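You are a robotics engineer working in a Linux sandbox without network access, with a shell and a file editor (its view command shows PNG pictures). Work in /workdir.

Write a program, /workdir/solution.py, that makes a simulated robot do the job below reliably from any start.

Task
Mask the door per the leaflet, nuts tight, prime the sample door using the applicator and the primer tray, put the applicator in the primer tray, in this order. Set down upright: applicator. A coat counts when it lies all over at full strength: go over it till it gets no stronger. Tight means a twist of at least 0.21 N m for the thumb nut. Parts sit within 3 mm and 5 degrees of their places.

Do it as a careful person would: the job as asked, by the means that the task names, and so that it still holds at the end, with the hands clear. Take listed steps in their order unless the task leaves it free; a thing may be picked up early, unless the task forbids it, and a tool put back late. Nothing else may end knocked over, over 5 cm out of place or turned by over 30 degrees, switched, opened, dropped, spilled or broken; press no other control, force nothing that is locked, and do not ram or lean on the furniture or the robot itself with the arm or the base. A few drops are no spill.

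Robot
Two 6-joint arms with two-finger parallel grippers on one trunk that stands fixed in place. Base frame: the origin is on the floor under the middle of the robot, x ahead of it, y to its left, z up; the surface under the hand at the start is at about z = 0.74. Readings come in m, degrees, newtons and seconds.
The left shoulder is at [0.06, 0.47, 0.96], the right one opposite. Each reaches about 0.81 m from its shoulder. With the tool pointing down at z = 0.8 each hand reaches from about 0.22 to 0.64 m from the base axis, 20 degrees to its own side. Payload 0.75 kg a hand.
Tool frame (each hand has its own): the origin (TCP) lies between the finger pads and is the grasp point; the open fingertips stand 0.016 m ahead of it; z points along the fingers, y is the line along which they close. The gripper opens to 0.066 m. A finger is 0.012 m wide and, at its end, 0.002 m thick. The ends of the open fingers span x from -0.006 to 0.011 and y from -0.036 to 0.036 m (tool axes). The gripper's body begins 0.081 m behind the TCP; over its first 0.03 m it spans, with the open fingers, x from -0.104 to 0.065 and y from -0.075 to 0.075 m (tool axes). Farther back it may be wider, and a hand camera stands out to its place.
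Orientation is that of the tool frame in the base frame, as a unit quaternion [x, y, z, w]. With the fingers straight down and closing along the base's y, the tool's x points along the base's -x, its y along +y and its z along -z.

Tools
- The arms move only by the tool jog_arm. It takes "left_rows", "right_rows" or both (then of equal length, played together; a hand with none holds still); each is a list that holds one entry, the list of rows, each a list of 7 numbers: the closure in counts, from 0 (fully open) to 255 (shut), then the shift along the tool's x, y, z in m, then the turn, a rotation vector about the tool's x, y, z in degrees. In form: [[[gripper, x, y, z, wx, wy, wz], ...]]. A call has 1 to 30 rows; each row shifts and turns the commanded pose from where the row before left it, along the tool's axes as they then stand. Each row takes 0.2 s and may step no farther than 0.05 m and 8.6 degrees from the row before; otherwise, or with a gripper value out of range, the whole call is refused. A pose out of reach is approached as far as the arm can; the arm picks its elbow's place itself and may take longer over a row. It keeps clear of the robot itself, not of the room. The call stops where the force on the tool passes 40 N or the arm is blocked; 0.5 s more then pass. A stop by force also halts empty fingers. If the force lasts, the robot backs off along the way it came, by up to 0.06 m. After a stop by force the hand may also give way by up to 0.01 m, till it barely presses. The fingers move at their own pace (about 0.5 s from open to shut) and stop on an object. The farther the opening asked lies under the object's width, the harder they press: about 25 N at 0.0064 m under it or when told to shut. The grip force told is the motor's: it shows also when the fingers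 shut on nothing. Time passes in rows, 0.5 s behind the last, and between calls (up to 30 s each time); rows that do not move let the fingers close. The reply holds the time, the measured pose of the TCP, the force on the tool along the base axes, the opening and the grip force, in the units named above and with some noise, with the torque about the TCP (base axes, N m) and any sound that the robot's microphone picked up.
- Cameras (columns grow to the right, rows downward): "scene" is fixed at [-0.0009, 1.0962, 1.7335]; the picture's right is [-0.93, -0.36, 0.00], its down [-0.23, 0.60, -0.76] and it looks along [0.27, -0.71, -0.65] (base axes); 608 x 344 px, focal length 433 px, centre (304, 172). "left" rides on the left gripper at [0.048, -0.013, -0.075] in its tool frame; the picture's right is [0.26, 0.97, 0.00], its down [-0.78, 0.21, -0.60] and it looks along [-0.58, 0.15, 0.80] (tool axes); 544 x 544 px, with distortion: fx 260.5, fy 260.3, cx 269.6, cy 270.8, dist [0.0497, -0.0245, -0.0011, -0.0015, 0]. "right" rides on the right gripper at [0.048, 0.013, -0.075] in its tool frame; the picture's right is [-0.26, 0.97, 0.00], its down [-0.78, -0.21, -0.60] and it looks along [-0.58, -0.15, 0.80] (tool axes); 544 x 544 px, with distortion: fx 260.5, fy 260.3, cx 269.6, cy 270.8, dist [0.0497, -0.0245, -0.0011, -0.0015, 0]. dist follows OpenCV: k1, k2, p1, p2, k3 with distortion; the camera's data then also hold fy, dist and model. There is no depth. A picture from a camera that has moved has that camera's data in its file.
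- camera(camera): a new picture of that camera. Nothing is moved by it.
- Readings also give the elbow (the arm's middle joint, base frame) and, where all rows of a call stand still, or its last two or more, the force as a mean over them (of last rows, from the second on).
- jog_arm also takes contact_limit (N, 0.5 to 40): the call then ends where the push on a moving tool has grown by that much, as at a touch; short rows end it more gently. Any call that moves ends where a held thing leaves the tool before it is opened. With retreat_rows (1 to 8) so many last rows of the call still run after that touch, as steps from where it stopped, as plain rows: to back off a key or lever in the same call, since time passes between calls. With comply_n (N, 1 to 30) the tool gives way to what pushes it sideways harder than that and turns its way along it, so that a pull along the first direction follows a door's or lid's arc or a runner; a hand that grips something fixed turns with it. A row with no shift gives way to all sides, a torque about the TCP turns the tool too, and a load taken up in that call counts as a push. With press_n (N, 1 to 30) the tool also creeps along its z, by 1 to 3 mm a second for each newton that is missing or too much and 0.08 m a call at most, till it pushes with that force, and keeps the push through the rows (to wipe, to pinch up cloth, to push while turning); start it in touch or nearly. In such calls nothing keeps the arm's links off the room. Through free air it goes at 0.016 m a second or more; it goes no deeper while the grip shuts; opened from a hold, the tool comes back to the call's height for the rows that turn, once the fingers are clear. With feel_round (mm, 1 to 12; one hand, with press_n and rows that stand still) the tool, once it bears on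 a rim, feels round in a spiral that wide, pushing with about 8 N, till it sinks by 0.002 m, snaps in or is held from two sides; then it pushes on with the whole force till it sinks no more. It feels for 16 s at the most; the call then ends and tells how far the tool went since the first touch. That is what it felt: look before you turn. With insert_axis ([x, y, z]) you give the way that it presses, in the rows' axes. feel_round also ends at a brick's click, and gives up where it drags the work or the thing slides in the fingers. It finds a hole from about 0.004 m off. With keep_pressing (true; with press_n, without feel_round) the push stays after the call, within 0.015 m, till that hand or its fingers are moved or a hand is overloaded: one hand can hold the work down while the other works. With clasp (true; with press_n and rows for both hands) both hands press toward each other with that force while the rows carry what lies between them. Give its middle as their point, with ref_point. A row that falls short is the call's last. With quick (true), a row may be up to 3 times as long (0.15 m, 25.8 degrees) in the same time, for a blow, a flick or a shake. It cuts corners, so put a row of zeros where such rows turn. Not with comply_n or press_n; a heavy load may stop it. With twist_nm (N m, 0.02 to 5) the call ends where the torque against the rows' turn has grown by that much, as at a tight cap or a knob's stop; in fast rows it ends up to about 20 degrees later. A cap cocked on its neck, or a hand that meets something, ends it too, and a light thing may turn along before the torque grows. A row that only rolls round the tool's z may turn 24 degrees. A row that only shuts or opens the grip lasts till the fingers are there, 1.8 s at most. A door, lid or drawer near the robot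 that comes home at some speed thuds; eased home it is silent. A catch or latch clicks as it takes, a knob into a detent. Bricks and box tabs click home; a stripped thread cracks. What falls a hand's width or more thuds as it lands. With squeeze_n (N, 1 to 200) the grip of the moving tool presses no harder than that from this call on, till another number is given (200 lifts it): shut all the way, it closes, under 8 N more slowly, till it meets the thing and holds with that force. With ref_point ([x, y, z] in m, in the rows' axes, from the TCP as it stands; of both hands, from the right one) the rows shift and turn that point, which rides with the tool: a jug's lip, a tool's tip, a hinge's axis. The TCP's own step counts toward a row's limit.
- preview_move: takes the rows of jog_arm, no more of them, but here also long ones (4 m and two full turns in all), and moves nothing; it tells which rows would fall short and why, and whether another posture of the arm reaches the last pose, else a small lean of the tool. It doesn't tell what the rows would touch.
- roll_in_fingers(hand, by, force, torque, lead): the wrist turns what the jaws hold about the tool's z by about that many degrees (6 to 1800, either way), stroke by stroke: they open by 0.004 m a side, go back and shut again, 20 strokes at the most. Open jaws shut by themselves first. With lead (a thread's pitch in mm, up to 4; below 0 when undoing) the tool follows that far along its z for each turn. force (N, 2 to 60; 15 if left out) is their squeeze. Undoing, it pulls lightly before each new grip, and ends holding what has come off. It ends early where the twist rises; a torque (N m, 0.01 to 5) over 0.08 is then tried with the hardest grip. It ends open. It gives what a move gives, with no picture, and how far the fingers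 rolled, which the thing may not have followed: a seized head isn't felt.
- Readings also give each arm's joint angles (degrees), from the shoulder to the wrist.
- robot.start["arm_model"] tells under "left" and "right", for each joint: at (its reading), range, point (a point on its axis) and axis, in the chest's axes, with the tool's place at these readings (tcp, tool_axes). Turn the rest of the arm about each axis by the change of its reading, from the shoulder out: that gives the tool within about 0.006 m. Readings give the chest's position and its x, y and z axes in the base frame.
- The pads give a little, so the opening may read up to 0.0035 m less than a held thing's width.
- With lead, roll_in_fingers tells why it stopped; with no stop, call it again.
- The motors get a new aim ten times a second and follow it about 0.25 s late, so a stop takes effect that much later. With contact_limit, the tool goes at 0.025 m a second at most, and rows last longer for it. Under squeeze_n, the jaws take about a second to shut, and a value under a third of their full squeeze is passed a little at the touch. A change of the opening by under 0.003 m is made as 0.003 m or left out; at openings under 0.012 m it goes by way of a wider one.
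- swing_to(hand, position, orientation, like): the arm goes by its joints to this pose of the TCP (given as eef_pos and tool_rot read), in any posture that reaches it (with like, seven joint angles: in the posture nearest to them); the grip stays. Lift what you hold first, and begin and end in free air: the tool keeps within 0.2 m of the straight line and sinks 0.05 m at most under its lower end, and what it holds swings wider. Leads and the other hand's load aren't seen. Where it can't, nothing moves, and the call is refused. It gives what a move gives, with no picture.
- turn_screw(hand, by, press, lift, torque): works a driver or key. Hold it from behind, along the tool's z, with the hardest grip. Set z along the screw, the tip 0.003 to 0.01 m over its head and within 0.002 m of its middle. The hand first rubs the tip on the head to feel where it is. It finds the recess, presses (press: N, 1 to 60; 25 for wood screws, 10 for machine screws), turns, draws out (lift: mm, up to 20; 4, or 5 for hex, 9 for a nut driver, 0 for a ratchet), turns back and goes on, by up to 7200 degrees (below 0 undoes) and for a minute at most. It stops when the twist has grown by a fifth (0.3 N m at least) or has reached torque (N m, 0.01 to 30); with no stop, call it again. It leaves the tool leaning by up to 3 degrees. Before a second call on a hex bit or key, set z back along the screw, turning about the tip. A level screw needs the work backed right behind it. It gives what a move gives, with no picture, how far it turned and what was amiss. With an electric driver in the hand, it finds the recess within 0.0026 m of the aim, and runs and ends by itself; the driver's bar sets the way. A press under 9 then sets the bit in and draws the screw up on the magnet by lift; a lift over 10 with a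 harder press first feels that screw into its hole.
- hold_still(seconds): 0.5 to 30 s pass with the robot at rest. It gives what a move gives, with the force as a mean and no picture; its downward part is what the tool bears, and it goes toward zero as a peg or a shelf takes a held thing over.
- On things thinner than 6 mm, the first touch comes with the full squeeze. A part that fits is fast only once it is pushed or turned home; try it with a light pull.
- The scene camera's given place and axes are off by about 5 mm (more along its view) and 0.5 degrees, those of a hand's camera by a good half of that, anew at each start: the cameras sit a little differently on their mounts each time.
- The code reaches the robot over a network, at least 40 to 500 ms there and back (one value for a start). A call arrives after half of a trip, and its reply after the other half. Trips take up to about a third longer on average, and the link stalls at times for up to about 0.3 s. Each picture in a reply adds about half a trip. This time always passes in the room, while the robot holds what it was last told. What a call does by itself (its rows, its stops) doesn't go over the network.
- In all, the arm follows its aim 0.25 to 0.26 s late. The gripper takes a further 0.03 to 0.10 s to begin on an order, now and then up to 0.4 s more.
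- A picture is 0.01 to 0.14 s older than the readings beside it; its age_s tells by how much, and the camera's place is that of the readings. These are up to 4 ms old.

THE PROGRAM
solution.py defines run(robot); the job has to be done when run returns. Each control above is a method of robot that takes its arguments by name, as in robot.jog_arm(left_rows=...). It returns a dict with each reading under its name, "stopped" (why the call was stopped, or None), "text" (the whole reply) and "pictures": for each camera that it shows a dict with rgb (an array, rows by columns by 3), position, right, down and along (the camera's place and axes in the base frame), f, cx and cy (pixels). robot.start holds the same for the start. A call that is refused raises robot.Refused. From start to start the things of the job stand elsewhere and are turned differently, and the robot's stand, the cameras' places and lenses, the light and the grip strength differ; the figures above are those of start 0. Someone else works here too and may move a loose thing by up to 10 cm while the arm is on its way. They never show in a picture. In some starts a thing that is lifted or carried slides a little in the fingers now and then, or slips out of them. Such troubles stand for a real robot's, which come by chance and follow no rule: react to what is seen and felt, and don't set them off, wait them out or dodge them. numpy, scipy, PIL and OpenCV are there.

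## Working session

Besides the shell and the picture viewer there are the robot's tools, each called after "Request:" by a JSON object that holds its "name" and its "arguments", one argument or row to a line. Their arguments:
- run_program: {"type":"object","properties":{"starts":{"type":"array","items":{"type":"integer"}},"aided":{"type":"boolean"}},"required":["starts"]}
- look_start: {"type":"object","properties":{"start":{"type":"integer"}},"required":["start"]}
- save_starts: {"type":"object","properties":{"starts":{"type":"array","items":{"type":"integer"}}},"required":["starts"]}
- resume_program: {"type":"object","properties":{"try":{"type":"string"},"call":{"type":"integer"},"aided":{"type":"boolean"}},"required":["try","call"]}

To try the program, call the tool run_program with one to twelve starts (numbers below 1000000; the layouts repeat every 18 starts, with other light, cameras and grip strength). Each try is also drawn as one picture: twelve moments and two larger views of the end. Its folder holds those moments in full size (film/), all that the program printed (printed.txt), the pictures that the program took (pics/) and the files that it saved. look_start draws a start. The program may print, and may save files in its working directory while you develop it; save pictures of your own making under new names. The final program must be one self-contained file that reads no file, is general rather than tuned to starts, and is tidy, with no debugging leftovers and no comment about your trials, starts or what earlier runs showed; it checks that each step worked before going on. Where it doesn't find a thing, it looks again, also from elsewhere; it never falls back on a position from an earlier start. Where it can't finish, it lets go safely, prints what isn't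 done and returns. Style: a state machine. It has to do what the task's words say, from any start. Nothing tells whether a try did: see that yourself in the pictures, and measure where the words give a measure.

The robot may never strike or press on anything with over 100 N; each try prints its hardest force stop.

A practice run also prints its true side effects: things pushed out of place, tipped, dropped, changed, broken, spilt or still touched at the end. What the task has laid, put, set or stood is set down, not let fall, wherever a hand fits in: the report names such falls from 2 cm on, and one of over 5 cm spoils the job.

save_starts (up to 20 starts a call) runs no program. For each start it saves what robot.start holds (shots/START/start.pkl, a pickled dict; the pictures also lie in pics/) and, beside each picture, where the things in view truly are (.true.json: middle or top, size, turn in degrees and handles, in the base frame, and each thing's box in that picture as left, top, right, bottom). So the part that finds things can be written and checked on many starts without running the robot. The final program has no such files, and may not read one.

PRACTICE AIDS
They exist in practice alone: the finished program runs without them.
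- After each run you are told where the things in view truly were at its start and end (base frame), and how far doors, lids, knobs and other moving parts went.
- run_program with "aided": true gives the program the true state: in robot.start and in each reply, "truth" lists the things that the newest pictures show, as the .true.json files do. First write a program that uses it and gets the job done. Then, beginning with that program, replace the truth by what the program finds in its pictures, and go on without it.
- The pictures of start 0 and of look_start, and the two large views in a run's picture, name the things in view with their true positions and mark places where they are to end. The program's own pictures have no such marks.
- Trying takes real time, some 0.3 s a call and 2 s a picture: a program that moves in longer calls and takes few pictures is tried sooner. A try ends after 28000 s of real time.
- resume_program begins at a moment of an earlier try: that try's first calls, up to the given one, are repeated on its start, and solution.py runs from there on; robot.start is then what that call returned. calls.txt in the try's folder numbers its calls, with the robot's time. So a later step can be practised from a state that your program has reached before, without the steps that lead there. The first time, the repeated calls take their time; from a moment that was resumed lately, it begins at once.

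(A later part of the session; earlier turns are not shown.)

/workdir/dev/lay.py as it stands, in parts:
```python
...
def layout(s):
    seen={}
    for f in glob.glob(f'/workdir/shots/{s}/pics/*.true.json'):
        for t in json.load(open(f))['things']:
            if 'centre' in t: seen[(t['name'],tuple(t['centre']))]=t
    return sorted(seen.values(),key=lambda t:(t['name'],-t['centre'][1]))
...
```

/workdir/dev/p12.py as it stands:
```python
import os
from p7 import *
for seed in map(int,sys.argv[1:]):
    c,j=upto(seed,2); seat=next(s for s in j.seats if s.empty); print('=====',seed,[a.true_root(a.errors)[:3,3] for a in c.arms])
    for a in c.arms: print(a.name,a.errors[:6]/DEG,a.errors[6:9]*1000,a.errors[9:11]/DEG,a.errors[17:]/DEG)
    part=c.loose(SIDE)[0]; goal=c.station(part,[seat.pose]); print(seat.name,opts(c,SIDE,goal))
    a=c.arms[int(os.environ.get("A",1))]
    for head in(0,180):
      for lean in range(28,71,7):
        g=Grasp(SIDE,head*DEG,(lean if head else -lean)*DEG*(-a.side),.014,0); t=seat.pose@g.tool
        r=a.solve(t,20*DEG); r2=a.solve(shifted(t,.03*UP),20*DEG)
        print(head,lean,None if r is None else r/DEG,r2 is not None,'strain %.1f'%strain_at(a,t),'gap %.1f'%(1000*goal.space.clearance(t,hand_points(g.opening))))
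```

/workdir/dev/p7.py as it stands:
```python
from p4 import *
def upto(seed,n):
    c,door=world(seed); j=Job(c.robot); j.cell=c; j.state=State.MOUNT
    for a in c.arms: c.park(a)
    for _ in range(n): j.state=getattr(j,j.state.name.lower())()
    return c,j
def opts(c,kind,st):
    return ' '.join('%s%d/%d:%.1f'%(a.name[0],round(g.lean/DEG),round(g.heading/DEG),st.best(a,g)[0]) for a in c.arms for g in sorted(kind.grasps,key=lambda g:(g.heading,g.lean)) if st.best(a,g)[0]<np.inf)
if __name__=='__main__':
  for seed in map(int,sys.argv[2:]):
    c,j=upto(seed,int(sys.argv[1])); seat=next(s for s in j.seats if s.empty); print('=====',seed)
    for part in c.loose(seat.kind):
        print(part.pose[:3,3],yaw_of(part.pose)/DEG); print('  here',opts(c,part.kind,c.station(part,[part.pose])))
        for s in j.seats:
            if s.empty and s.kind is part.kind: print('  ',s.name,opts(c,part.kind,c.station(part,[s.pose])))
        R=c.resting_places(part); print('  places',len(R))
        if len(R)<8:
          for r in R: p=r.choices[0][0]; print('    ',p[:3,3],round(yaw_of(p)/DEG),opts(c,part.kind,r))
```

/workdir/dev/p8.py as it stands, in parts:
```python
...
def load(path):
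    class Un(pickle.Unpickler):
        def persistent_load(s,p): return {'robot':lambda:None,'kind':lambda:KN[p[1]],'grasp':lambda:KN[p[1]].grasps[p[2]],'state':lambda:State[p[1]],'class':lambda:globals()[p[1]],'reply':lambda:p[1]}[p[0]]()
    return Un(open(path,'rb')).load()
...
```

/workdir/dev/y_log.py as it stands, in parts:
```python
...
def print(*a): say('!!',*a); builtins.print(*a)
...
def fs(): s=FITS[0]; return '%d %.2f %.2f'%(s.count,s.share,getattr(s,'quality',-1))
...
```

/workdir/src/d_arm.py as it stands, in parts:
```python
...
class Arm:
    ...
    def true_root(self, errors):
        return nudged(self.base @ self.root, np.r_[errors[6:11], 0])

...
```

Request:
{"name": "run_program", "arguments": {
  "starts": [162,170,173,163,164,165,166,167,168,171,177,179],
  "aided": true
}}

```text
start 162: the program ran to its end; ended at 1444 s after 601 calls; force stops 1, the hardest at 40 N; side effects: none; picture: runs/053_start162/film.png
truly, at the start (base frame, m): end shield middle [0.543, 0.163, 0.75], turned -96.0 degrees; side shield middle [0.487, 0.269, 0.751], turned 2.0 degrees; end shield middle [0.571, -0.238, 0.75], turned 97.0 degrees; side shield middle [0.445, 0.459, 0.751], turned 103.0 degrees; thumb nut middle [0.608, -0.453, 0.754], turned -11.0 degrees; thumb nut middle [0.522, -0.396, 0.754], turned -41.0 degrees; applicator middle [0.334, -0.049, 0.769], turned 97.0 degrees; sample door middle [0.495, -0.02, 0.761], turned -90.0 degrees; primer tray middle [0.356, -0.283, 0.749], turned 86.0 degrees; mask tray top [0.356, -0.283, 0.744], turned 86.0 degrees
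truly, at the end (base frame, m): end shield middle [0.494, 0.08, 0.781], turned -90.0 degrees; side shield middle [0.578, -0.02, 0.781], turned -90.0 degrees; end shield middle [0.494, -0.12, 0.781], turned 90.0 degrees; side shield middle [0.412, -0.021, 0.781], turned 90.0 degrees; thumb nut middle [0.387, -0.02, 0.79], turned -56.0 degrees; thumb nut middle [0.603, -0.02, 0.79], turned 25.0 degrees; applicator middle [0.358, -0.278, 0.779], turned 116.0 degrees; sample door middle [0.495, -0.02, 0.761], turned -90.0 degrees; primer tray middle [0.356, -0.283, 0.749], turned 86.0 degrees; mask tray top [0.356, -0.283, 0.744], turned 86.0 degrees
the far thumb nut is down and resists with 0.25 N m
the near thumb nut is down and resists with 0.24 N m

start 170: the program ran to its end; ended at 1641 s after 642 calls; force stops 3, the hardest at 40 N; side effects: none; picture: runs/053_start170/film.png
truly, at the start (base frame, m): end shield middle [0.58, 0.229, 0.75], turned -92.0 degrees; side shield middle [0.443, 0.337, 0.751], turned 8.0 degrees; end shield middle [0.478, -0.176, 0.75], turned -82.0 degrees; side shield middle [0.514, 0.522, 0.751], turned -176.0 degrees; thumb nut middle [0.404, -0.412, 0.754], turned -160.0 degrees; thumb nut middle [0.462, -0.271, 0.754], turned -46.0 degrees; applicator middle [0.497, -0.4, 0.769], turned -87.0 degrees; sample door middle [0.495, 0.03, 0.761], turned -90.0 degrees; primer tray middle [0.655, -0.4, 0.749], turned 41.0 degrees; mask tray top [0.655, -0.4, 0.744], turned 41.0 degrees
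truly, at the end (base frame, m): end shield middle [0.495, 0.13, 0.781], turned -90.0 degrees; side shield middle [0.578, 0.03, 0.781], turned -90.0 degrees; end shield middle [0.494, -0.071, 0.781], turned -90.0 degrees; side shield middle [0.411, 0.03, 0.781], turned 90.0 degrees; thumb nut middle [0.387, 0.03, 0.79], turned -36.0 degrees; thumb nut middle [0.603, 0.03, 0.79], turned 5.0 degrees; applicator middle [0.657, -0.399, 0.779], turned -139.0 degrees; sample door middle [0.495, 0.03, 0.761], turned -90.0 degrees; primer tray middle [0.655, -0.4, 0.749], turned 41.0 degrees; mask tray top [0.655, -0.4, 0.744], turned 41.0 degrees
mount: the end shield is not where it was
the far thumb nut is down and resists with 0.28 N m
the near thumb nut is down and resists with 0.24 N m

start 173: the program ran to its end; ended at 1556 s after 547 calls; force stops 2, the hardest at 40 N; side effects: none; picture: runs/053_start173/film.png
truly, at the start (base frame, m): end shield middle [0.5, 0.224, 0.75], turned -97.0 degrees; side shield middle [0.552, 0.328, 0.751], turned 2.0 degrees; end shield middle [0.461, -0.17, 0.75], turned -101.0 degrees; side shield middle [0.584, 0.53, 0.751], turned -2.0 degrees; thumb nut middle [0.603, -0.262, 0.754], turned 112.0 degrees; thumb nut middle [0.607, -0.382, 0.754], turned 3.0 degrees; applicator middle [0.362, -0.284, 0.769], turned -123.0 degrees; sample door middle [0.495, 0.03, 0.761], turned -90.0 degrees; primer tray middle [0.489, -0.316, 0.749], turned 88.0 degrees; mask tray top [0.489, -0.316, 0.744], turned 88.0 degrees
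truly, at the end (base frame, m): end shield middle [0.495, 0.13, 0.781], turned -90.0 degrees; side shield middle [0.578, 0.03, 0.781], turned -90.0 degrees; end shield middle [0.496, -0.07, 0.781], turned -90.0 degrees; side shield middle [0.411, 0.03, 0.781], turned 90.0 degrees; thumb nut middle [0.387, 0.03, 0.79], turned 128.0 degrees; thumb nut middle [0.603, 0.03, 0.79], turned -57.0 degrees; applicator middle [0.493, -0.316, 0.779], turned 88.0 degrees; sample door middle [0.495, 0.03, 0.761], turned -90.0 degrees; primer tray middle [0.489, -0.316, 0.749], turned 88.0 degrees; mask tray top [0.489, -0.316, 0.744], turned 88.0 degrees
the far thumb nut is down and resists with 0.24 N m
the near thumb nut is down and resists with 0.30 N m

start 163: the program ran to its end; ended at 1252 s after 482 calls; force stops 0; side effects: none; picture: runs/053_start163/film.png
truly, at the start (base frame, m): end shield middle [0.547, 0.367, 0.75], turned -91.0 degrees; side shield middle [0.469, 0.464, 0.751], turned -4.0 degrees; end shield middle [0.375, -0.112, 0.75], turned -174.0 degrees; side shield middle [0.453, 0.617, 0.751], turned 155.0 degrees; thumb nut middle [0.492, -0.307, 0.754], turned 23.0 degrees; thumb nut middle [0.29, -0.154, 0.754], turned -74.0 degrees; applicator middle [0.341, -0.295, 0.769], turned -69.0 degrees; sample door middle [0.445, 0.18, 0.761], turned -90.0 degrees; primer tray middle [0.515, -0.064, 0.749], turned 27.0 degrees; mask tray top [0.515, -0.064, 0.744], turned 27.0 degrees; leaflet middle [0.755, 0.098, 0.873], turned -89.0 degrees
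truly, at the end (base frame, m): end shield middle [0.446, 0.279, 0.781], turned -90.0 degrees; side shield middle [0.362, 0.179, 0.781], turned 90.0 degrees; end shield middle [0.445, 0.079, 0.781], turned -90.0 degrees; side shield middle [0.529, 0.18, 0.781], turned -90.0 degrees; thumb nut middle [0.337, 0.18, 0.79], turned 83.0 degrees; applicator middle [0.521, -0.067, 0.779], turned -49.0 degrees; sample door middle [0.445, 0.18, 0.761], turned -90.0 degrees; primer tray middle [0.515, -0.064, 0.749], turned 27.0 degrees; mask tray top [0.515, -0.064, 0.744], turned 27.0 degrees
the far thumb nut is down and resists with 0.21 N m
the near thumb nut is down and resists with 0.27 N m

start 164: the program ran to its end; ended at 1338 s after 530 calls; force stops 0; side effects: none; picture: runs/053_start164/film.png
truly, at the start (base frame, m): end shield middle [0.425, 0.319, 0.75], turned -92.0 degrees; side shield middle [0.384, 0.418, 0.751], turned -1.0 degrees; end shield middle [0.348, -0.057, 0.75], turned -80.0 degrees; side shield middle [0.382, 0.622, 0.751], turned 29.0 degrees; thumb nut middle [0.386, -0.304, 0.754], turned -116.0 degrees; thumb nut middle [0.668, -0.171, 0.754], turned -67.0 degrees; applicator middle [0.28, -0.173, 0.769], turned 23.0 degrees; sample door middle [0.395, 0.13, 0.761], turned -90.0 degrees; primer tray middle [0.485, -0.185, 0.749], turned -90.0 degrees; mask tray top [0.485, -0.185, 0.744], turned -90.0 degrees; leaflet middle [0.689, 0.13, 0.873], turned -95.0 degrees
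truly, at the end (base frame, m): end shield middle [0.394, 0.23, 0.781], turned -90.0 degrees; side shield middle [0.311, 0.13, 0.781], turned 90.0 degrees; end shield middle [0.394, 0.03, 0.781], turned -90.0 degrees; side shield middle [0.478, 0.129, 0.781], turned -90.0 degrees; thumb nut middle [0.503, 0.13, 0.79], turned 158.0 degrees; thumb nut middle [0.287, 0.13, 0.79], turned -130.0 degrees; applicator middle [0.49, -0.184, 0.779], turned 149.0 degrees; sample door middle [0.395, 0.13, 0.761], turned -90.0 degrees; primer tray middle [0.485, -0.185, 0.749], turned -90.0 degrees; mask tray top [0.485, -0.185, 0.744], turned -90.0 degrees
the far thumb nut is down and resists with 0.30 N m
the near thumb nut is down and resists with 0.28 N m

start 165: the program ran to its end; ended at 1517 s after 586 calls; force stops 0; side effects: none; picture: runs/053_start165/film.png
truly, at the start (base frame, m): end shield middle [0.561, 0.268, 0.75], turned 95.0 degrees; side shield middle [0.525, 0.371, 0.751], turned 0.0 degrees; end shield middle [0.495, -0.115, 0.75], turned -90.0 degrees; side shield middle [0.465, 0.571, 0.751], turned 27.0 degrees; thumb nut middle [0.433, -0.403, 0.754], turned 98.0 degrees; thumb nut middle [0.469, -0.203, 0.754], turned -98.0 degrees; applicator middle [0.51, -0.443, 0.769], turned -83.0 degrees; sample door middle [0.495, 0.08, 0.761], turned -90.0 degrees; primer tray middle [0.712, -0.198, 0.749], turned 101.0 degrees; mask tray top [0.712, -0.198, 0.744], turned 101.0 degrees
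truly, at the end (base frame, m): end shield middle [0.495, 0.18, 0.781], turned 90.0 degrees; side shield middle [0.412, 0.079, 0.781], turned 90.0 degrees; end shield middle [0.495, -0.02, 0.781], turned -90.0 degrees; side shield middle [0.579, 0.079, 0.781], turned -90.0 degrees; thumb nut middle [0.387, 0.08, 0.79], turned -153.0 degrees; thumb nut middle [0.603, 0.08, 0.79], turned -2.0 degrees; applicator middle [0.715, -0.195, 0.779], turned 41.0 degrees; sample door middle [0.495, 0.08, 0.761], turned -90.0 degrees; primer tray middle [0.712, -0.198, 0.749], turned 101.0 degrees; mask tray top [0.712, -0.198, 0.744], turned 101.0 degrees
the far thumb nut is down and resists with 0.28 N m
the near thumb nut is down and resists with 0.35 N m

start 166: the program ran to its end; ended at 1269 s after 503 calls; force stops 0; side effects: none; picture: runs/053_start166/film.png
truly, at the start (base frame, m): end shield middle [0.412, 0.353, 0.75], turned -88.0 degrees; side shield middle [0.575, 0.448, 0.751], turned -3.0 degrees; end shield middle [0.434, -0.033, 0.75], turned -91.0 degrees; side shield middle [0.437, 0.631, 0.751], turned -39.0 degrees; thumb nut middle [0.419, -0.121, 0.754], turned -175.0 degrees; thumb nut middle [0.284, 0.093, 0.754], turned -22.0 degrees; applicator middle [0.448, -0.364, 0.769], turned 130.0 degrees; sample door middle [0.445, 0.13, 0.761], turned -90.0 degrees; primer tray middle [0.458, -0.229, 0.749], turned 174.0 degrees; mask tray top [0.458, -0.229, 0.744], turned 174.0 degrees
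truly, at the end (base frame, m): end shield middle [0.445, 0.23, 0.781], turned -90.0 degrees; side shield middle [0.529, 0.129, 0.781], turned -90.0 degrees; end shield middle [0.445, 0.029, 0.781], turned -90.0 degrees; side shield middle [0.362, 0.13, 0.781], turned 90.0 degrees; thumb nut middle [0.337, 0.13, 0.79], turned -140.0 degrees; thumb nut middle [0.553, 0.13, 0.79], turned 55.0 degrees; applicator middle [0.462, -0.225, 0.779], turned -81.0 degrees; sample door middle [0.445, 0.13, 0.761], turned -90.0 degrees; primer tray middle [0.458, -0.229, 0.749], turned 174.0 degrees
mount: the end shield is not where it was
the far thumb nut is down and resists with 0.30 N m
the near thumb nut is down and resists with 0.24 N m

start 167: the program ran to its end; ended at 1349 s after 519 calls; force stops 0; side effects: none; picture: runs/053_start167/film.png
truly, at the start (base frame, m): end shield middle [0.453, 0.376, 0.75], turned -91.0 degrees; side shield middle [0.464, 0.466, 0.751], turned -3.0 degrees; end shield middle [0.461, -0.054, 0.75], turned -68.0 degrees; side shield middle [0.543, 0.618, 0.751], turned 11.0 degrees; thumb nut middle [0.303, -0.249, 0.754], turned -176.0 degrees; thumb nut middle [0.456, -0.168, 0.754], turned -111.0 degrees; applicator middle [0.29, 0.005, 0.769], turned -81.0 degrees; sample door middle [0.445, 0.18, 0.761], turned -90.0 degrees; primer tray middle [0.421, -0.289, 0.749], turned -142.0 degrees; mask tray top [0.421, -0.289, 0.744], turned -142.0 degrees
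truly, at the end (base frame, m): end shield middle [0.446, 0.279, 0.781], turned -90.0 degrees; side shield middle [0.529, 0.179, 0.781], turned -90.0 degrees; end shield middle [0.444, 0.08, 0.781], turned 90.0 degrees; side shield middle [0.362, 0.179, 0.781], turned 90.0 degrees; thumb nut middle [0.337, 0.18, 0.79], turned 63.0 degrees; thumb nut middle [0.553, 0.18, 0.79], turned -137.0 degrees; applicator middle [0.421, -0.288, 0.779], turned -67.0 degrees; sample door middle [0.445, 0.18, 0.761], turned -90.0 degrees; primer tray middle [0.421, -0.289, 0.749], turned -142.0 degrees; mask tray top [0.421, -0.289, 0.744], turned -142.0 degrees
the far thumb nut is down and resists with 0.23 N m
the near thumb nut is down and resists with 0.26 N m

start 168: the program ran to its end; ended at 1514 s after 516 calls; force stops 1, the hardest at 40 N; side effects: none; picture: runs/053_start168/film.png
truly, at the start (base frame, m): end shield middle [0.432, 0.186, 0.75], turned -90.0 degrees; side shield middle [0.416, 0.312, 0.751], turned -164.0 degrees; end shield middle [0.489, -0.215, 0.75], turned -92.0 degrees; side shield middle [0.456, 0.487, 0.751], turned -23.0 degrees; thumb nut middle [0.275, -0.035, 0.754], turned -79.0 degrees; thumb nut middle [0.319, -0.178, 0.754], turned 54.0 degrees; applicator middle [0.373, -0.415, 0.769], turned 8.0 degrees; sample door middle [0.445, -0.02, 0.761], turned -90.0 degrees; primer tray middle [0.742, -0.312, 0.749], turned -95.0 degrees; mask tray top [0.742, -0.312, 0.744], turned -95.0 degrees; leaflet middle [0.71, 0.09, 0.873], turned -81.0 degrees
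truly, at the end (base frame, m): end shield middle [0.445, 0.08, 0.781], turned -90.0 degrees; side shield middle [0.528, -0.02, 0.781], turned -90.0 degrees; end shield middle [0.445, -0.119, 0.781], turned -90.0 degrees; side shield middle [0.362, -0.02, 0.781], turned 90.0 degrees; thumb nut middle [0.337, -0.02, 0.79], turned 119.0 degrees; thumb nut middle [0.553, -0.02, 0.79], turned -36.0 degrees; applicator middle [0.745, -0.312, 0.779], turned -169.0 degrees; sample door middle [0.445, -0.02, 0.761], turned -90.0 degrees; primer tray middle [0.742, -0.312, 0.749], turned -95.0 degrees; mask tray top [0.742, -0.312, 0.744], turned -95.0 degrees
the far thumb nut is down and resists with 0.28 N m
the near thumb nut is down and resists with 0.27 N m

start 171: the program ran to its end; ended at 1358 s after 474 calls; force stops 1, the hardest at 40 N; side effects: none; picture: runs/053_start171/film.png
truly, at the start (base frame, m): end shield middle [0.472, 0.288, 0.75], turned -107.0 degrees; side shield middle [0.558, 0.403, 0.751], turned 0.0 degrees; end shield middle [0.294, -0.251, 0.75], turned -179.0 degrees; side shield middle [0.456, 0.522, 0.751], turned 1.0 degrees; thumb nut middle [0.373, -0.22, 0.754], turned 160.0 degrees; thumb nut middle [0.429, -0.242, 0.754], turned -79.0 degrees; applicator middle [0.394, -0.119, 0.769], turned 72.0 degrees; sample door middle [0.445, 0.08, 0.761], turned -90.0 degrees; primer tray middle [0.536, -0.306, 0.749], turned 73.0 degrees; mask tray top [0.536, -0.306, 0.744], turned 73.0 degrees; leaflet middle [0.751, 0.02, 0.873], turned -85.0 degrees
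truly, at the end (base frame, m): end shield middle [0.444, 0.179, 0.781], turned -90.0 degrees; side shield middle [0.528, 0.079, 0.781], turned -90.0 degrees; end shield middle [0.446, -0.02, 0.781], turned -90.0 degrees; side shield middle [0.362, 0.079, 0.781], turned 90.0 degrees; thumb nut middle [0.553, 0.08, 0.79], turned 21.0 degrees; thumb nut middle [0.337, 0.08, 0.79], turned -169.0 degrees; applicator middle [0.537, -0.305, 0.779], turned 88.0 degrees; sample door middle [0.445, 0.08, 0.761], turned -90.0 degrees; primer tray middle [0.536, -0.306, 0.749], turned 73.0 degrees; mask tray top [0.536, -0.306, 0.744], turned 73.0 degrees
the far thumb nut is down and resists with 0.24 N m
the near thumb nut is down and resists with 0.22 N m

start 177: the program ran to its end; ended at 1242 s after 459 calls; force stops 0; side effects: none; picture: runs/053_start177/film.png
truly, at the start (base frame, m): end shield middle [0.401, 0.278, 0.75], turned -89.0 degrees; side shield middle [0.367, 0.363, 0.751], turned -2.0 degrees; end shield middle [0.424, -0.203, 0.75], turned 2.0 degrees; side shield middle [0.456, 0.532, 0.751], turned 21.0 degrees; thumb nut middle [0.32, -0.265, 0.754], turned -144.0 degrees; thumb nut middle [0.344, -0.195, 0.754], turned -19.0 degrees; applicator middle [0.32, -0.406, 0.769], turned 94.0 degrees; sample door middle [0.395, 0.08, 0.761], turned -90.0 degrees; primer tray middle [0.552, -0.225, 0.749], turned 170.0 degrees; mask tray top [0.552, -0.225, 0.744], turned 170.0 degrees; leaflet middle [0.735, -0.009, 0.873], turned -90.0 degrees
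truly, at the end (base frame, m): end shield middle [0.394, 0.18, 0.781], turned -90.0 degrees; side shield middle [0.312, 0.079, 0.781], turned 90.0 degrees; end shield middle [0.396, -0.019, 0.781], turned 90.0 degrees; side shield middle [0.479, 0.079, 0.781], turned -90.0 degrees; thumb nut middle [0.287, 0.08, 0.79], turned -13.0 degrees; thumb nut middle [0.503, 0.08, 0.79], turned 33.0 degrees; applicator middle [0.555, -0.222, 0.779], turned -100.0 degrees; sample door middle [0.395, 0.08, 0.761], turned -90.0 degrees; primer tray middle [0.552, -0.225, 0.749], turned 170.0 degrees; mask tray top [0.552, -0.225, 0.744], turned 170.0 degrees
the far thumb nut is down and resists with 0.28 N m
the near thumb nut is down and resists with 0.33 N m

start 179: the program ran to its end; ended at 1467 s after 611 calls; force stops 0; side effects: none; picture: runs/053_start179/film.png
truly, at the start (base frame, m): end shield middle [0.516, 0.278, 0.75], turned -94.0 degrees; side shield middle [0.471, 0.368, 0.751], turned 2.0 degrees; end shield middle [0.49, -0.115, 0.75], turned -93.0 degrees; side shield middle [0.476, 0.553, 0.751], turned -54.0 degrees; thumb nut middle [0.302, 0.048, 0.754], turned -104.0 degrees; thumb nut middle [0.525, -0.398, 0.754], turned 11.0 degrees; applicator middle [0.325, -0.203, 0.769], turned 77.0 degrees; sample door middle [0.495, 0.08, 0.761], turned -90.0 degrees; primer tray middle [0.625, -0.232, 0.749], turned -90.0 degrees; mask tray top [0.625, -0.232, 0.744], turned -90.0 degrees
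truly, at the end (base frame, m): end shield middle [0.494, 0.18, 0.781], turned -90.0 degrees; side shield middle [0.412, 0.08, 0.781], turned 90.0 degrees; end shield middle [0.496, -0.02, 0.781], turned -90.0 degrees; side shield middle [0.579, 0.08, 0.781], turned -90.0 degrees; thumb nut middle [0.603, 0.08, 0.79], turned -51.0 degrees; thumb nut middle [0.387, 0.08, 0.79], turned -37.0 degrees; applicator middle [0.629, -0.231, 0.779], turned -120.0 degrees; sample door middle [0.495, 0.08, 0.761], turned -90.0 degrees; primer tray middle [0.625, -0.232, 0.749], turned -90.0 degrees; mask tray top [0.625, -0.232, 0.744], turned -90.0 degrees
mount: the end shield is not where it was
mount: the left arm was stopped: stopped in row 5 (left hand): the held thing left the tool; the commanded pose is now the measured one
the far thumb nut is down and resists with 0.22 N m
the near thumb nut is down and resists with 0.23 N m
```

```bash
cd /workdir; grep -h "door look" runs/053_start16{2,3}/out.txt; grep -c ' ok ' /tmp/p4b.txt; grep -A1 BAD /tmp/p4b.txt | cut -c1-220; cat dev/t61.py; cd dev; python3 t61.py $(cd ../runs; ls -d 053_*)
```

```text
   0 door look 1 0.483 [ 0.48 -0.01]
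   0 door look 2 0.329 [ 0.5  -0.01]
   0 door look 3 0.652 [ 0.5  -0.02]
   5 door look 4 0.83 [ 0.48 -0.01]
   5 door look 5 0.226 [ 0.51 -0.08]
   5 door look 6 0.489 [ 0.49 -0.02]
  10 door look 7 0.967 [ 0.48 -0.01]
  10 door look 8 0.14 [ 0.55 -0.14]
  10 door look 9 0.345 [ 0.49 -0.02]
   0 door look 1 0.886 [0.44 0.19]
   0 door look 2 0.374 [0.43 0.12]
   0 door look 3 0.81 [0.43 0.18]
   5 door look 4 0.897 [0.44 0.19]
   5 door look 5 0.305 [0.43 0.07]
   5 door look 6 0.78 [0.43 0.18]
  10 door look 7 0.923 [0.44 0.19]
  10 door look 8 0.213 [0.42 0.15]
  10 door look 9 0.752 [0.43 0.18]
91
71 door 0.495 -0.02 BAD MOUNT: the side shield cannot be brought to its place @ fetch < mount < one seen 1 e:L21 e:R14 2s 
      e(0.52 0.16 3) s(0.44 0.30 -2) s(0.55 0.48 -104) e(0.57 -0.31 -122) p(0.69 -0.35 161) a(0.60 -0.44 162) t(0.38 -0.21 0) t(0.40 -0.51 0) [5. 1. 2. 2. 2. 4. 5. 1.]
--
92 door 0.495 -0.02 BAD MOUNT: the side shield cannot be brought to its place @ fetch < mount < one seen 1 e:L14 e:R14 2s 
      e(0.43 0.15 4) s(0.44 0.26 -5) s(0.51 0.45 65) e(0.47 -0.31 -90) p(0.64 -0.50 -179) a(0.35 -0.24 159) t(0.77 -0.41 0) t(0.35 -0.48 0) [3. 2. 2. 3. 2. 4. 1. 1.]
from util import *
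from g_job import *
import re
ims=[]
for run in sorted(sum([glob.glob(f'../runs/{r}_*') for r in sys.argv[1:]],[])):
    L=pickle.load(open(run+'/log.pkl','rb')); txt=open(run+'/out.txt').read()
    ns=[int(m) for m in re.findall(r'(\d+)\s+coat',txt)]
    if not ns: continue
    n=ns[-1]
    c=[d for d in L if n-14<=d['n']<=n+8]
    best=None
    for d in c:
        v=unpack(d); b=v.past([apply(d['tool']@inverse(d['hold']),s_) for s_ in APPLICATOR.solids]) if d['load'] else v
        px,dep=b.project(PATCHES); vis=((sample(b.blind.astype(np.float32),px,1)<0.01)&(dep>0.03)).mean()
        if best is None or vis>best[0]: best=(vis,v)
    v=best[1]
    g=np.stack(np.meshgrid(np.linspace(0.13,-0.13,260),np.linspace(0.135,-0.135,270),[PANEL_TOP],indexing='ij'),-1)[:,:,0]
    im=np.clip(sample(v.rgb,v.project(g)[0],0,cv2.INTER_CUBIC)*v.balance,0,255).astype(np.uint8)[:,:,::-1].copy(); cv2.putText(im,run.split('start')[1]+' r%d'%len(ns),(3,14),0,.5,(0,255,255)); ims.append(im)
    last=txt[txt.rfind('coat\n'):].split(']]')[0]; w=np.array(re.findall(r'-?\d+\.\d*|nan',last),float); print(run[8:],len(ns),'max %.2f'%np.nanmax(w),'nan',np.isnan(w).sum())
grid(ims,6)Traceback (most recent call last):
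  File "/workdir/dev/t61.py", line 20, in <module>
    grid(ims,6)
    ~~~~^^^^^^^
  File "/workdir/dev/util.py", line 20, in grid
    cv2.imwrite(out,np.vstack([np.hstack(ps[i:i+cols]) for i in range(0,len(ps),cols)]))
                    ~~~~~~~~~^^^^^^^^^^^^^^^^^^^^^^^^^^^^^^^^^^^^^^^^^^^^^^^^^^^^^^^^^^
    return _nx.concatenate(arrs, 0, dtype=dtype, casting=casting)
           ~~~~~~~~~~~~~~~^^^^^^^^^^^^^^^^^^^^^^^^^^^^^^^^^^^^^^^
ValueError: need at least one array to concatenate
```

View /workdir/runs/053_start163/film.png

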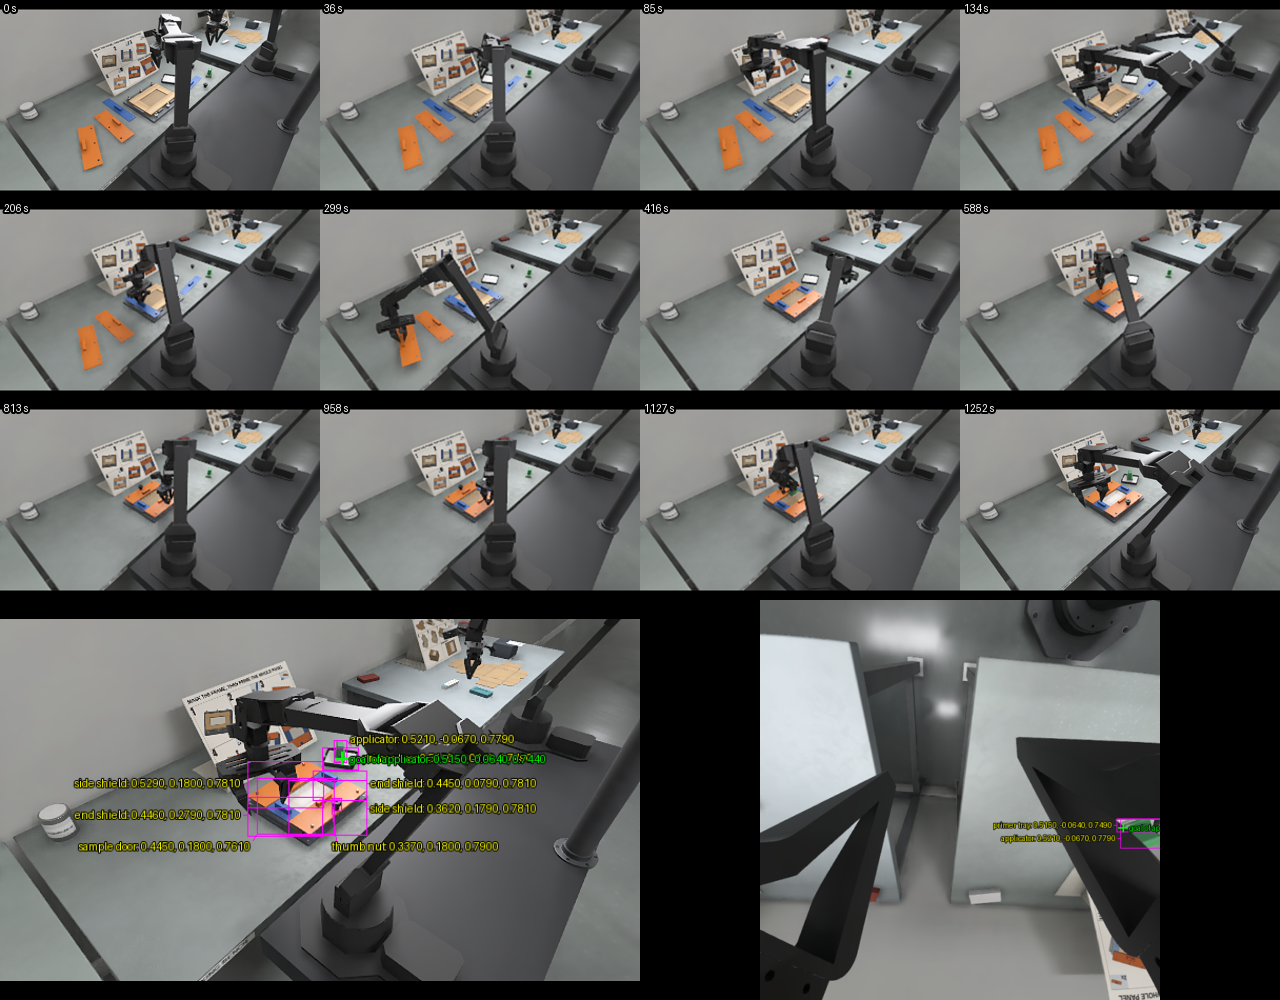

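```bash
cd /workdir/dev; python3 t61.py 053
```

```text
053_start162 2 max 0.11 nan 0
053_start163 2 max 0.09 nan 1
053_start164 3 max 0.08 nan 0
053_start165 4 max 0.09 nan 0
053_start166 2 max 0.09 nan 0
053_start167 2 max 0.08 nan 0
053_start168 2 max 0.11 nan 0
053_start170 2 max 0.08 nan 0
053_start171 2 max 0.09 nan 0
053_start173 2 max 0.09 nan 1
053_start177 2 max 0.11 nan 0
053_start179 3 max 0.08 nan 0
```

View /workdir/view/a.png

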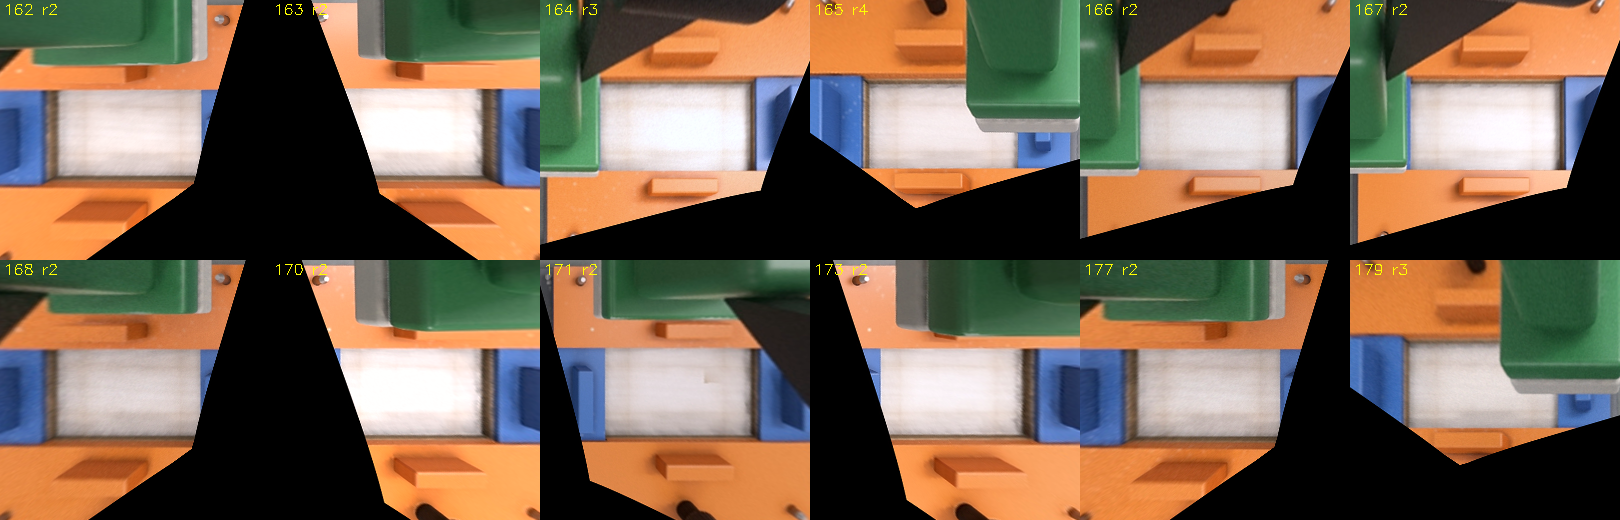

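```bash
cd /workdir/dev; python3 - <<'E'
import pickle
R=pickle.load(open('../runs/053_start163/rep.pkl','rb'))
last={}
for r in R:
    t=r.get('truth')
    if t:
        for x in (t['things'] if isinstance(t,dict) else t):
            if x['name']=='thumb nut': last[round(x['centre'][0],1)]=(r['n'],x['centre'])
print(last)
E
python3 p12.py 71 92 | cut -c1-150
```

```text
{0.5: (206, [0.49, -0.309, 0.782]), 0.3: (482, [0.337, 0.18, 0.79]), 0.6: (482, [0.553, 0.18, 0.79])}
===== 71 [array([-0.443,  0.488,  0.22 ]), array([-0.449, -0.448,  0.226])]
left [-0.855 -0.35   0.062  2.896 -1.879 -0.451] [-7.558 -2.139  0.088] [-0.007  0.543] [ 0.     0.004 -0.14  -0.2   -0.037  0.   ]
right [-0.008 -0.417  0.233 -0.976 -3.33   0.857] [-13.631   2.113   5.832] [-0.614  0.903] [-0.    -0.012 -0.173 -0.098 -0.074  0.   ]
far side shield 
0 28 None False strain inf gap 8.7
0 35 [ 32.345  77.646  14.49   31.99   73.478 115.321] False strain inf gap 8.3
0 42 [ 30.719  70.247  32.638  42.668  63.27  103.763] True strain inf gap 8.0
0 49 [29.222 68.662 39.586 53.518 59.491 93.624] True strain inf gap -0.4
0 56 [27.893 68.791 43.539 64.404 58.427 83.797] True strain inf gap -7.2
0 63 [26.769 70.113 45.453 74.668 59.391 74.925] True strain inf gap -15.1
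0 70 [25.88  72.43  45.616 83.872 61.826 67.542] True strain inf gap -30.7
180 28 None False strain inf gap 8.7
180 35 None False strain inf gap 8.3
180 42 [ 31.086  71.01   30.305  41.995  64.214 -74.729] True strain inf gap 7.7
180 49 [ 29.556  68.845  38.305  52.905  59.913 -85.094] True strain inf gap -0.9
180 56 [ 28.184  68.644  42.823  63.885  58.575 -95.111] True strain inf gap -1.0
180 63 [  27.01    69.714   45.171   74.283   59.376 -104.208] True strain inf gap -10.0
180 70 [  26.064   71.809   45.73    83.633   61.727 -111.842] True strain inf gap -21.8
===== 92 [array([-0.442,  0.488,  0.221]), array([-0.446, -0.448,  0.223])]
left [-0.871 -0.414  0.048  2.859 -1.873 -0.474] [-7.238 -2.086  0.959] [0.158 0.545] [-0.     0.006 -0.126 -0.161 -0.087  0.   ]
right [ 0.128 -0.644  0.538 -0.962 -3.385  1.001] [-11.369   1.688   3.593] [-0.336  0.818] [ 0.     0.002 -0.156 -0.027 -0.025  0.   ]
far side shield 
0 28 None False strain inf gap 8.7
0 35 [ 32.355  74.748  20.17   32.337  71.032 113.727] True strain inf gap 8.3
0 42 [ 30.722  69.479  34.013  42.702  62.722 103.245] True strain inf gap 8.0
0 49 [29.216 68.055 40.636 53.574 59.109 93.122] True strain 5.0 gap -0.4
0 56 [27.876 68.231 44.497 64.5   58.129 83.244] True strain 5.0 gap -7.2
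0 63 [26.741 69.559 46.408 74.801 59.162 74.302] True strain inf gap -15.1
0 70 [25.841 71.853 46.628 84.03  61.665 66.839] True strain inf gap -30.7
180 28 None False strain inf gap 8.7
180 35 None False strain inf gap 8.3
180 42 [ 31.091  70.158  31.85   42.049  63.599 -75.303] True strain inf gap 7.7
180 49 [ 29.551  68.215  39.399  52.965  59.516 -85.61 ] True strain 5.2 gap -0.9
180 56 [ 28.17   68.078  43.792  63.98   58.273 -95.664] True strain 4.9 gap -1.0
180 63 [  26.984   69.16    46.121   74.413   59.145 -104.824] True strain inf gap -10.0
180 70 [  26.027   71.24    46.724   83.785   61.565 -112.531] True strain inf gap -21.8
```

```bash
cd /workdir/dev; cat > p14.py <<'E'
from p8 import *
import collections
T=collections.defaultdict(list)
for run in sorted(glob.glob('../runs/03[2479]_*')+glob.glob('../runs/042_*')+glob.glob('../runs/05[13]_*')):
    s=int(run.split('start')[1]); fs=sorted(glob.glob(run+'/state_*'))
    if not fs: continue
    c=load(fs[0]).cell; d=[t for t in layout(s%18) if t['name']=='sample door'][0]['centre']
    T[tuple(d[:2])].append((s,*[round(1000*(a.true_root(a.errors)[0,3]+d[0]-a.root[0,3])) for a in c.arms]))
for k in sorted(T): print(k,T[k])
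E
python3 p14.py
```

```text
(0.395, 0.03) [(106, -8, -1), (124, -7, -2), (142, -7, -2)]
(0.395, 0.08) [(105, -2, 5), (123, -2, 5), (141, -2, 5), (1095, -1, 5), (177, -1, 6)]
(0.395, 0.13) [(92, 5, -1), (110, 5, 1), (128, 4, 0), (146, 4, 0), (164, 5, 0)]
(0.445, -0.02) [(96, -3, 2), (114, -6, 2), (132, -5, 1), (1014, -6, 1), (168, -6, 1)]
(0.445, 0.08) [(100, -2, -4), (97, 4, -1), (99, -6, 5), (103, 3, 3), (115, 5, 0), (117, -5, 5), (118, -1, -4), (121, 3, 3), (133, 5, 1), (135, -5, 5), (136, -1, -4), (1036, -2, -3), (1039, 3, 3), (1072, -1, -4), (1107, -5, 4), (139, 3, 2), (171, -5, 5)]
(0.445, 0.13) [(94, -5, -1), (102, 5, -2), (104, 1, -6), (112, -4, -2), (120, 4, -2), (122, 1, -5), (130, -5, -1), (138, 5, -3), (140, 1, -5), (148, -4, 0), (1056, 4, -3), (1102, -4, -2), (166, -4, -2)]
(0.445, 0.18) [(91, -7, -11), (95, 4, 5), (109, -7, -13), (113, 5, 6), (127, -8, -14), (131, 4, 6), (145, -7, -13), (149, 4, 5), (1067, 4, 5), (1153, -6, -12), (163, -7, -10), (167, 5, 6)]
(0.495, -0.02) [(90, 0, 2), (108, 0, 4), (126, 0, 3), (144, 0, 3), (162, -1, 3)]
(0.495, 0.03) [(101, 1, -3), (98, 3, 4), (116, 4, 4), (119, 0, -5), (134, 3, 3), (137, 2, -4), (170, 4, 4), (173, 1, -5)]
(0.495, 0.08) [(93, -8, -4), (107, -9, 0), (111, -7, -5), (125, -9, -2), (129, -8, -4), (143, -9, -2), (147, -7, -5), (1025, -8, -1), (165, -6, -5), (179, -8, -2)]
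```

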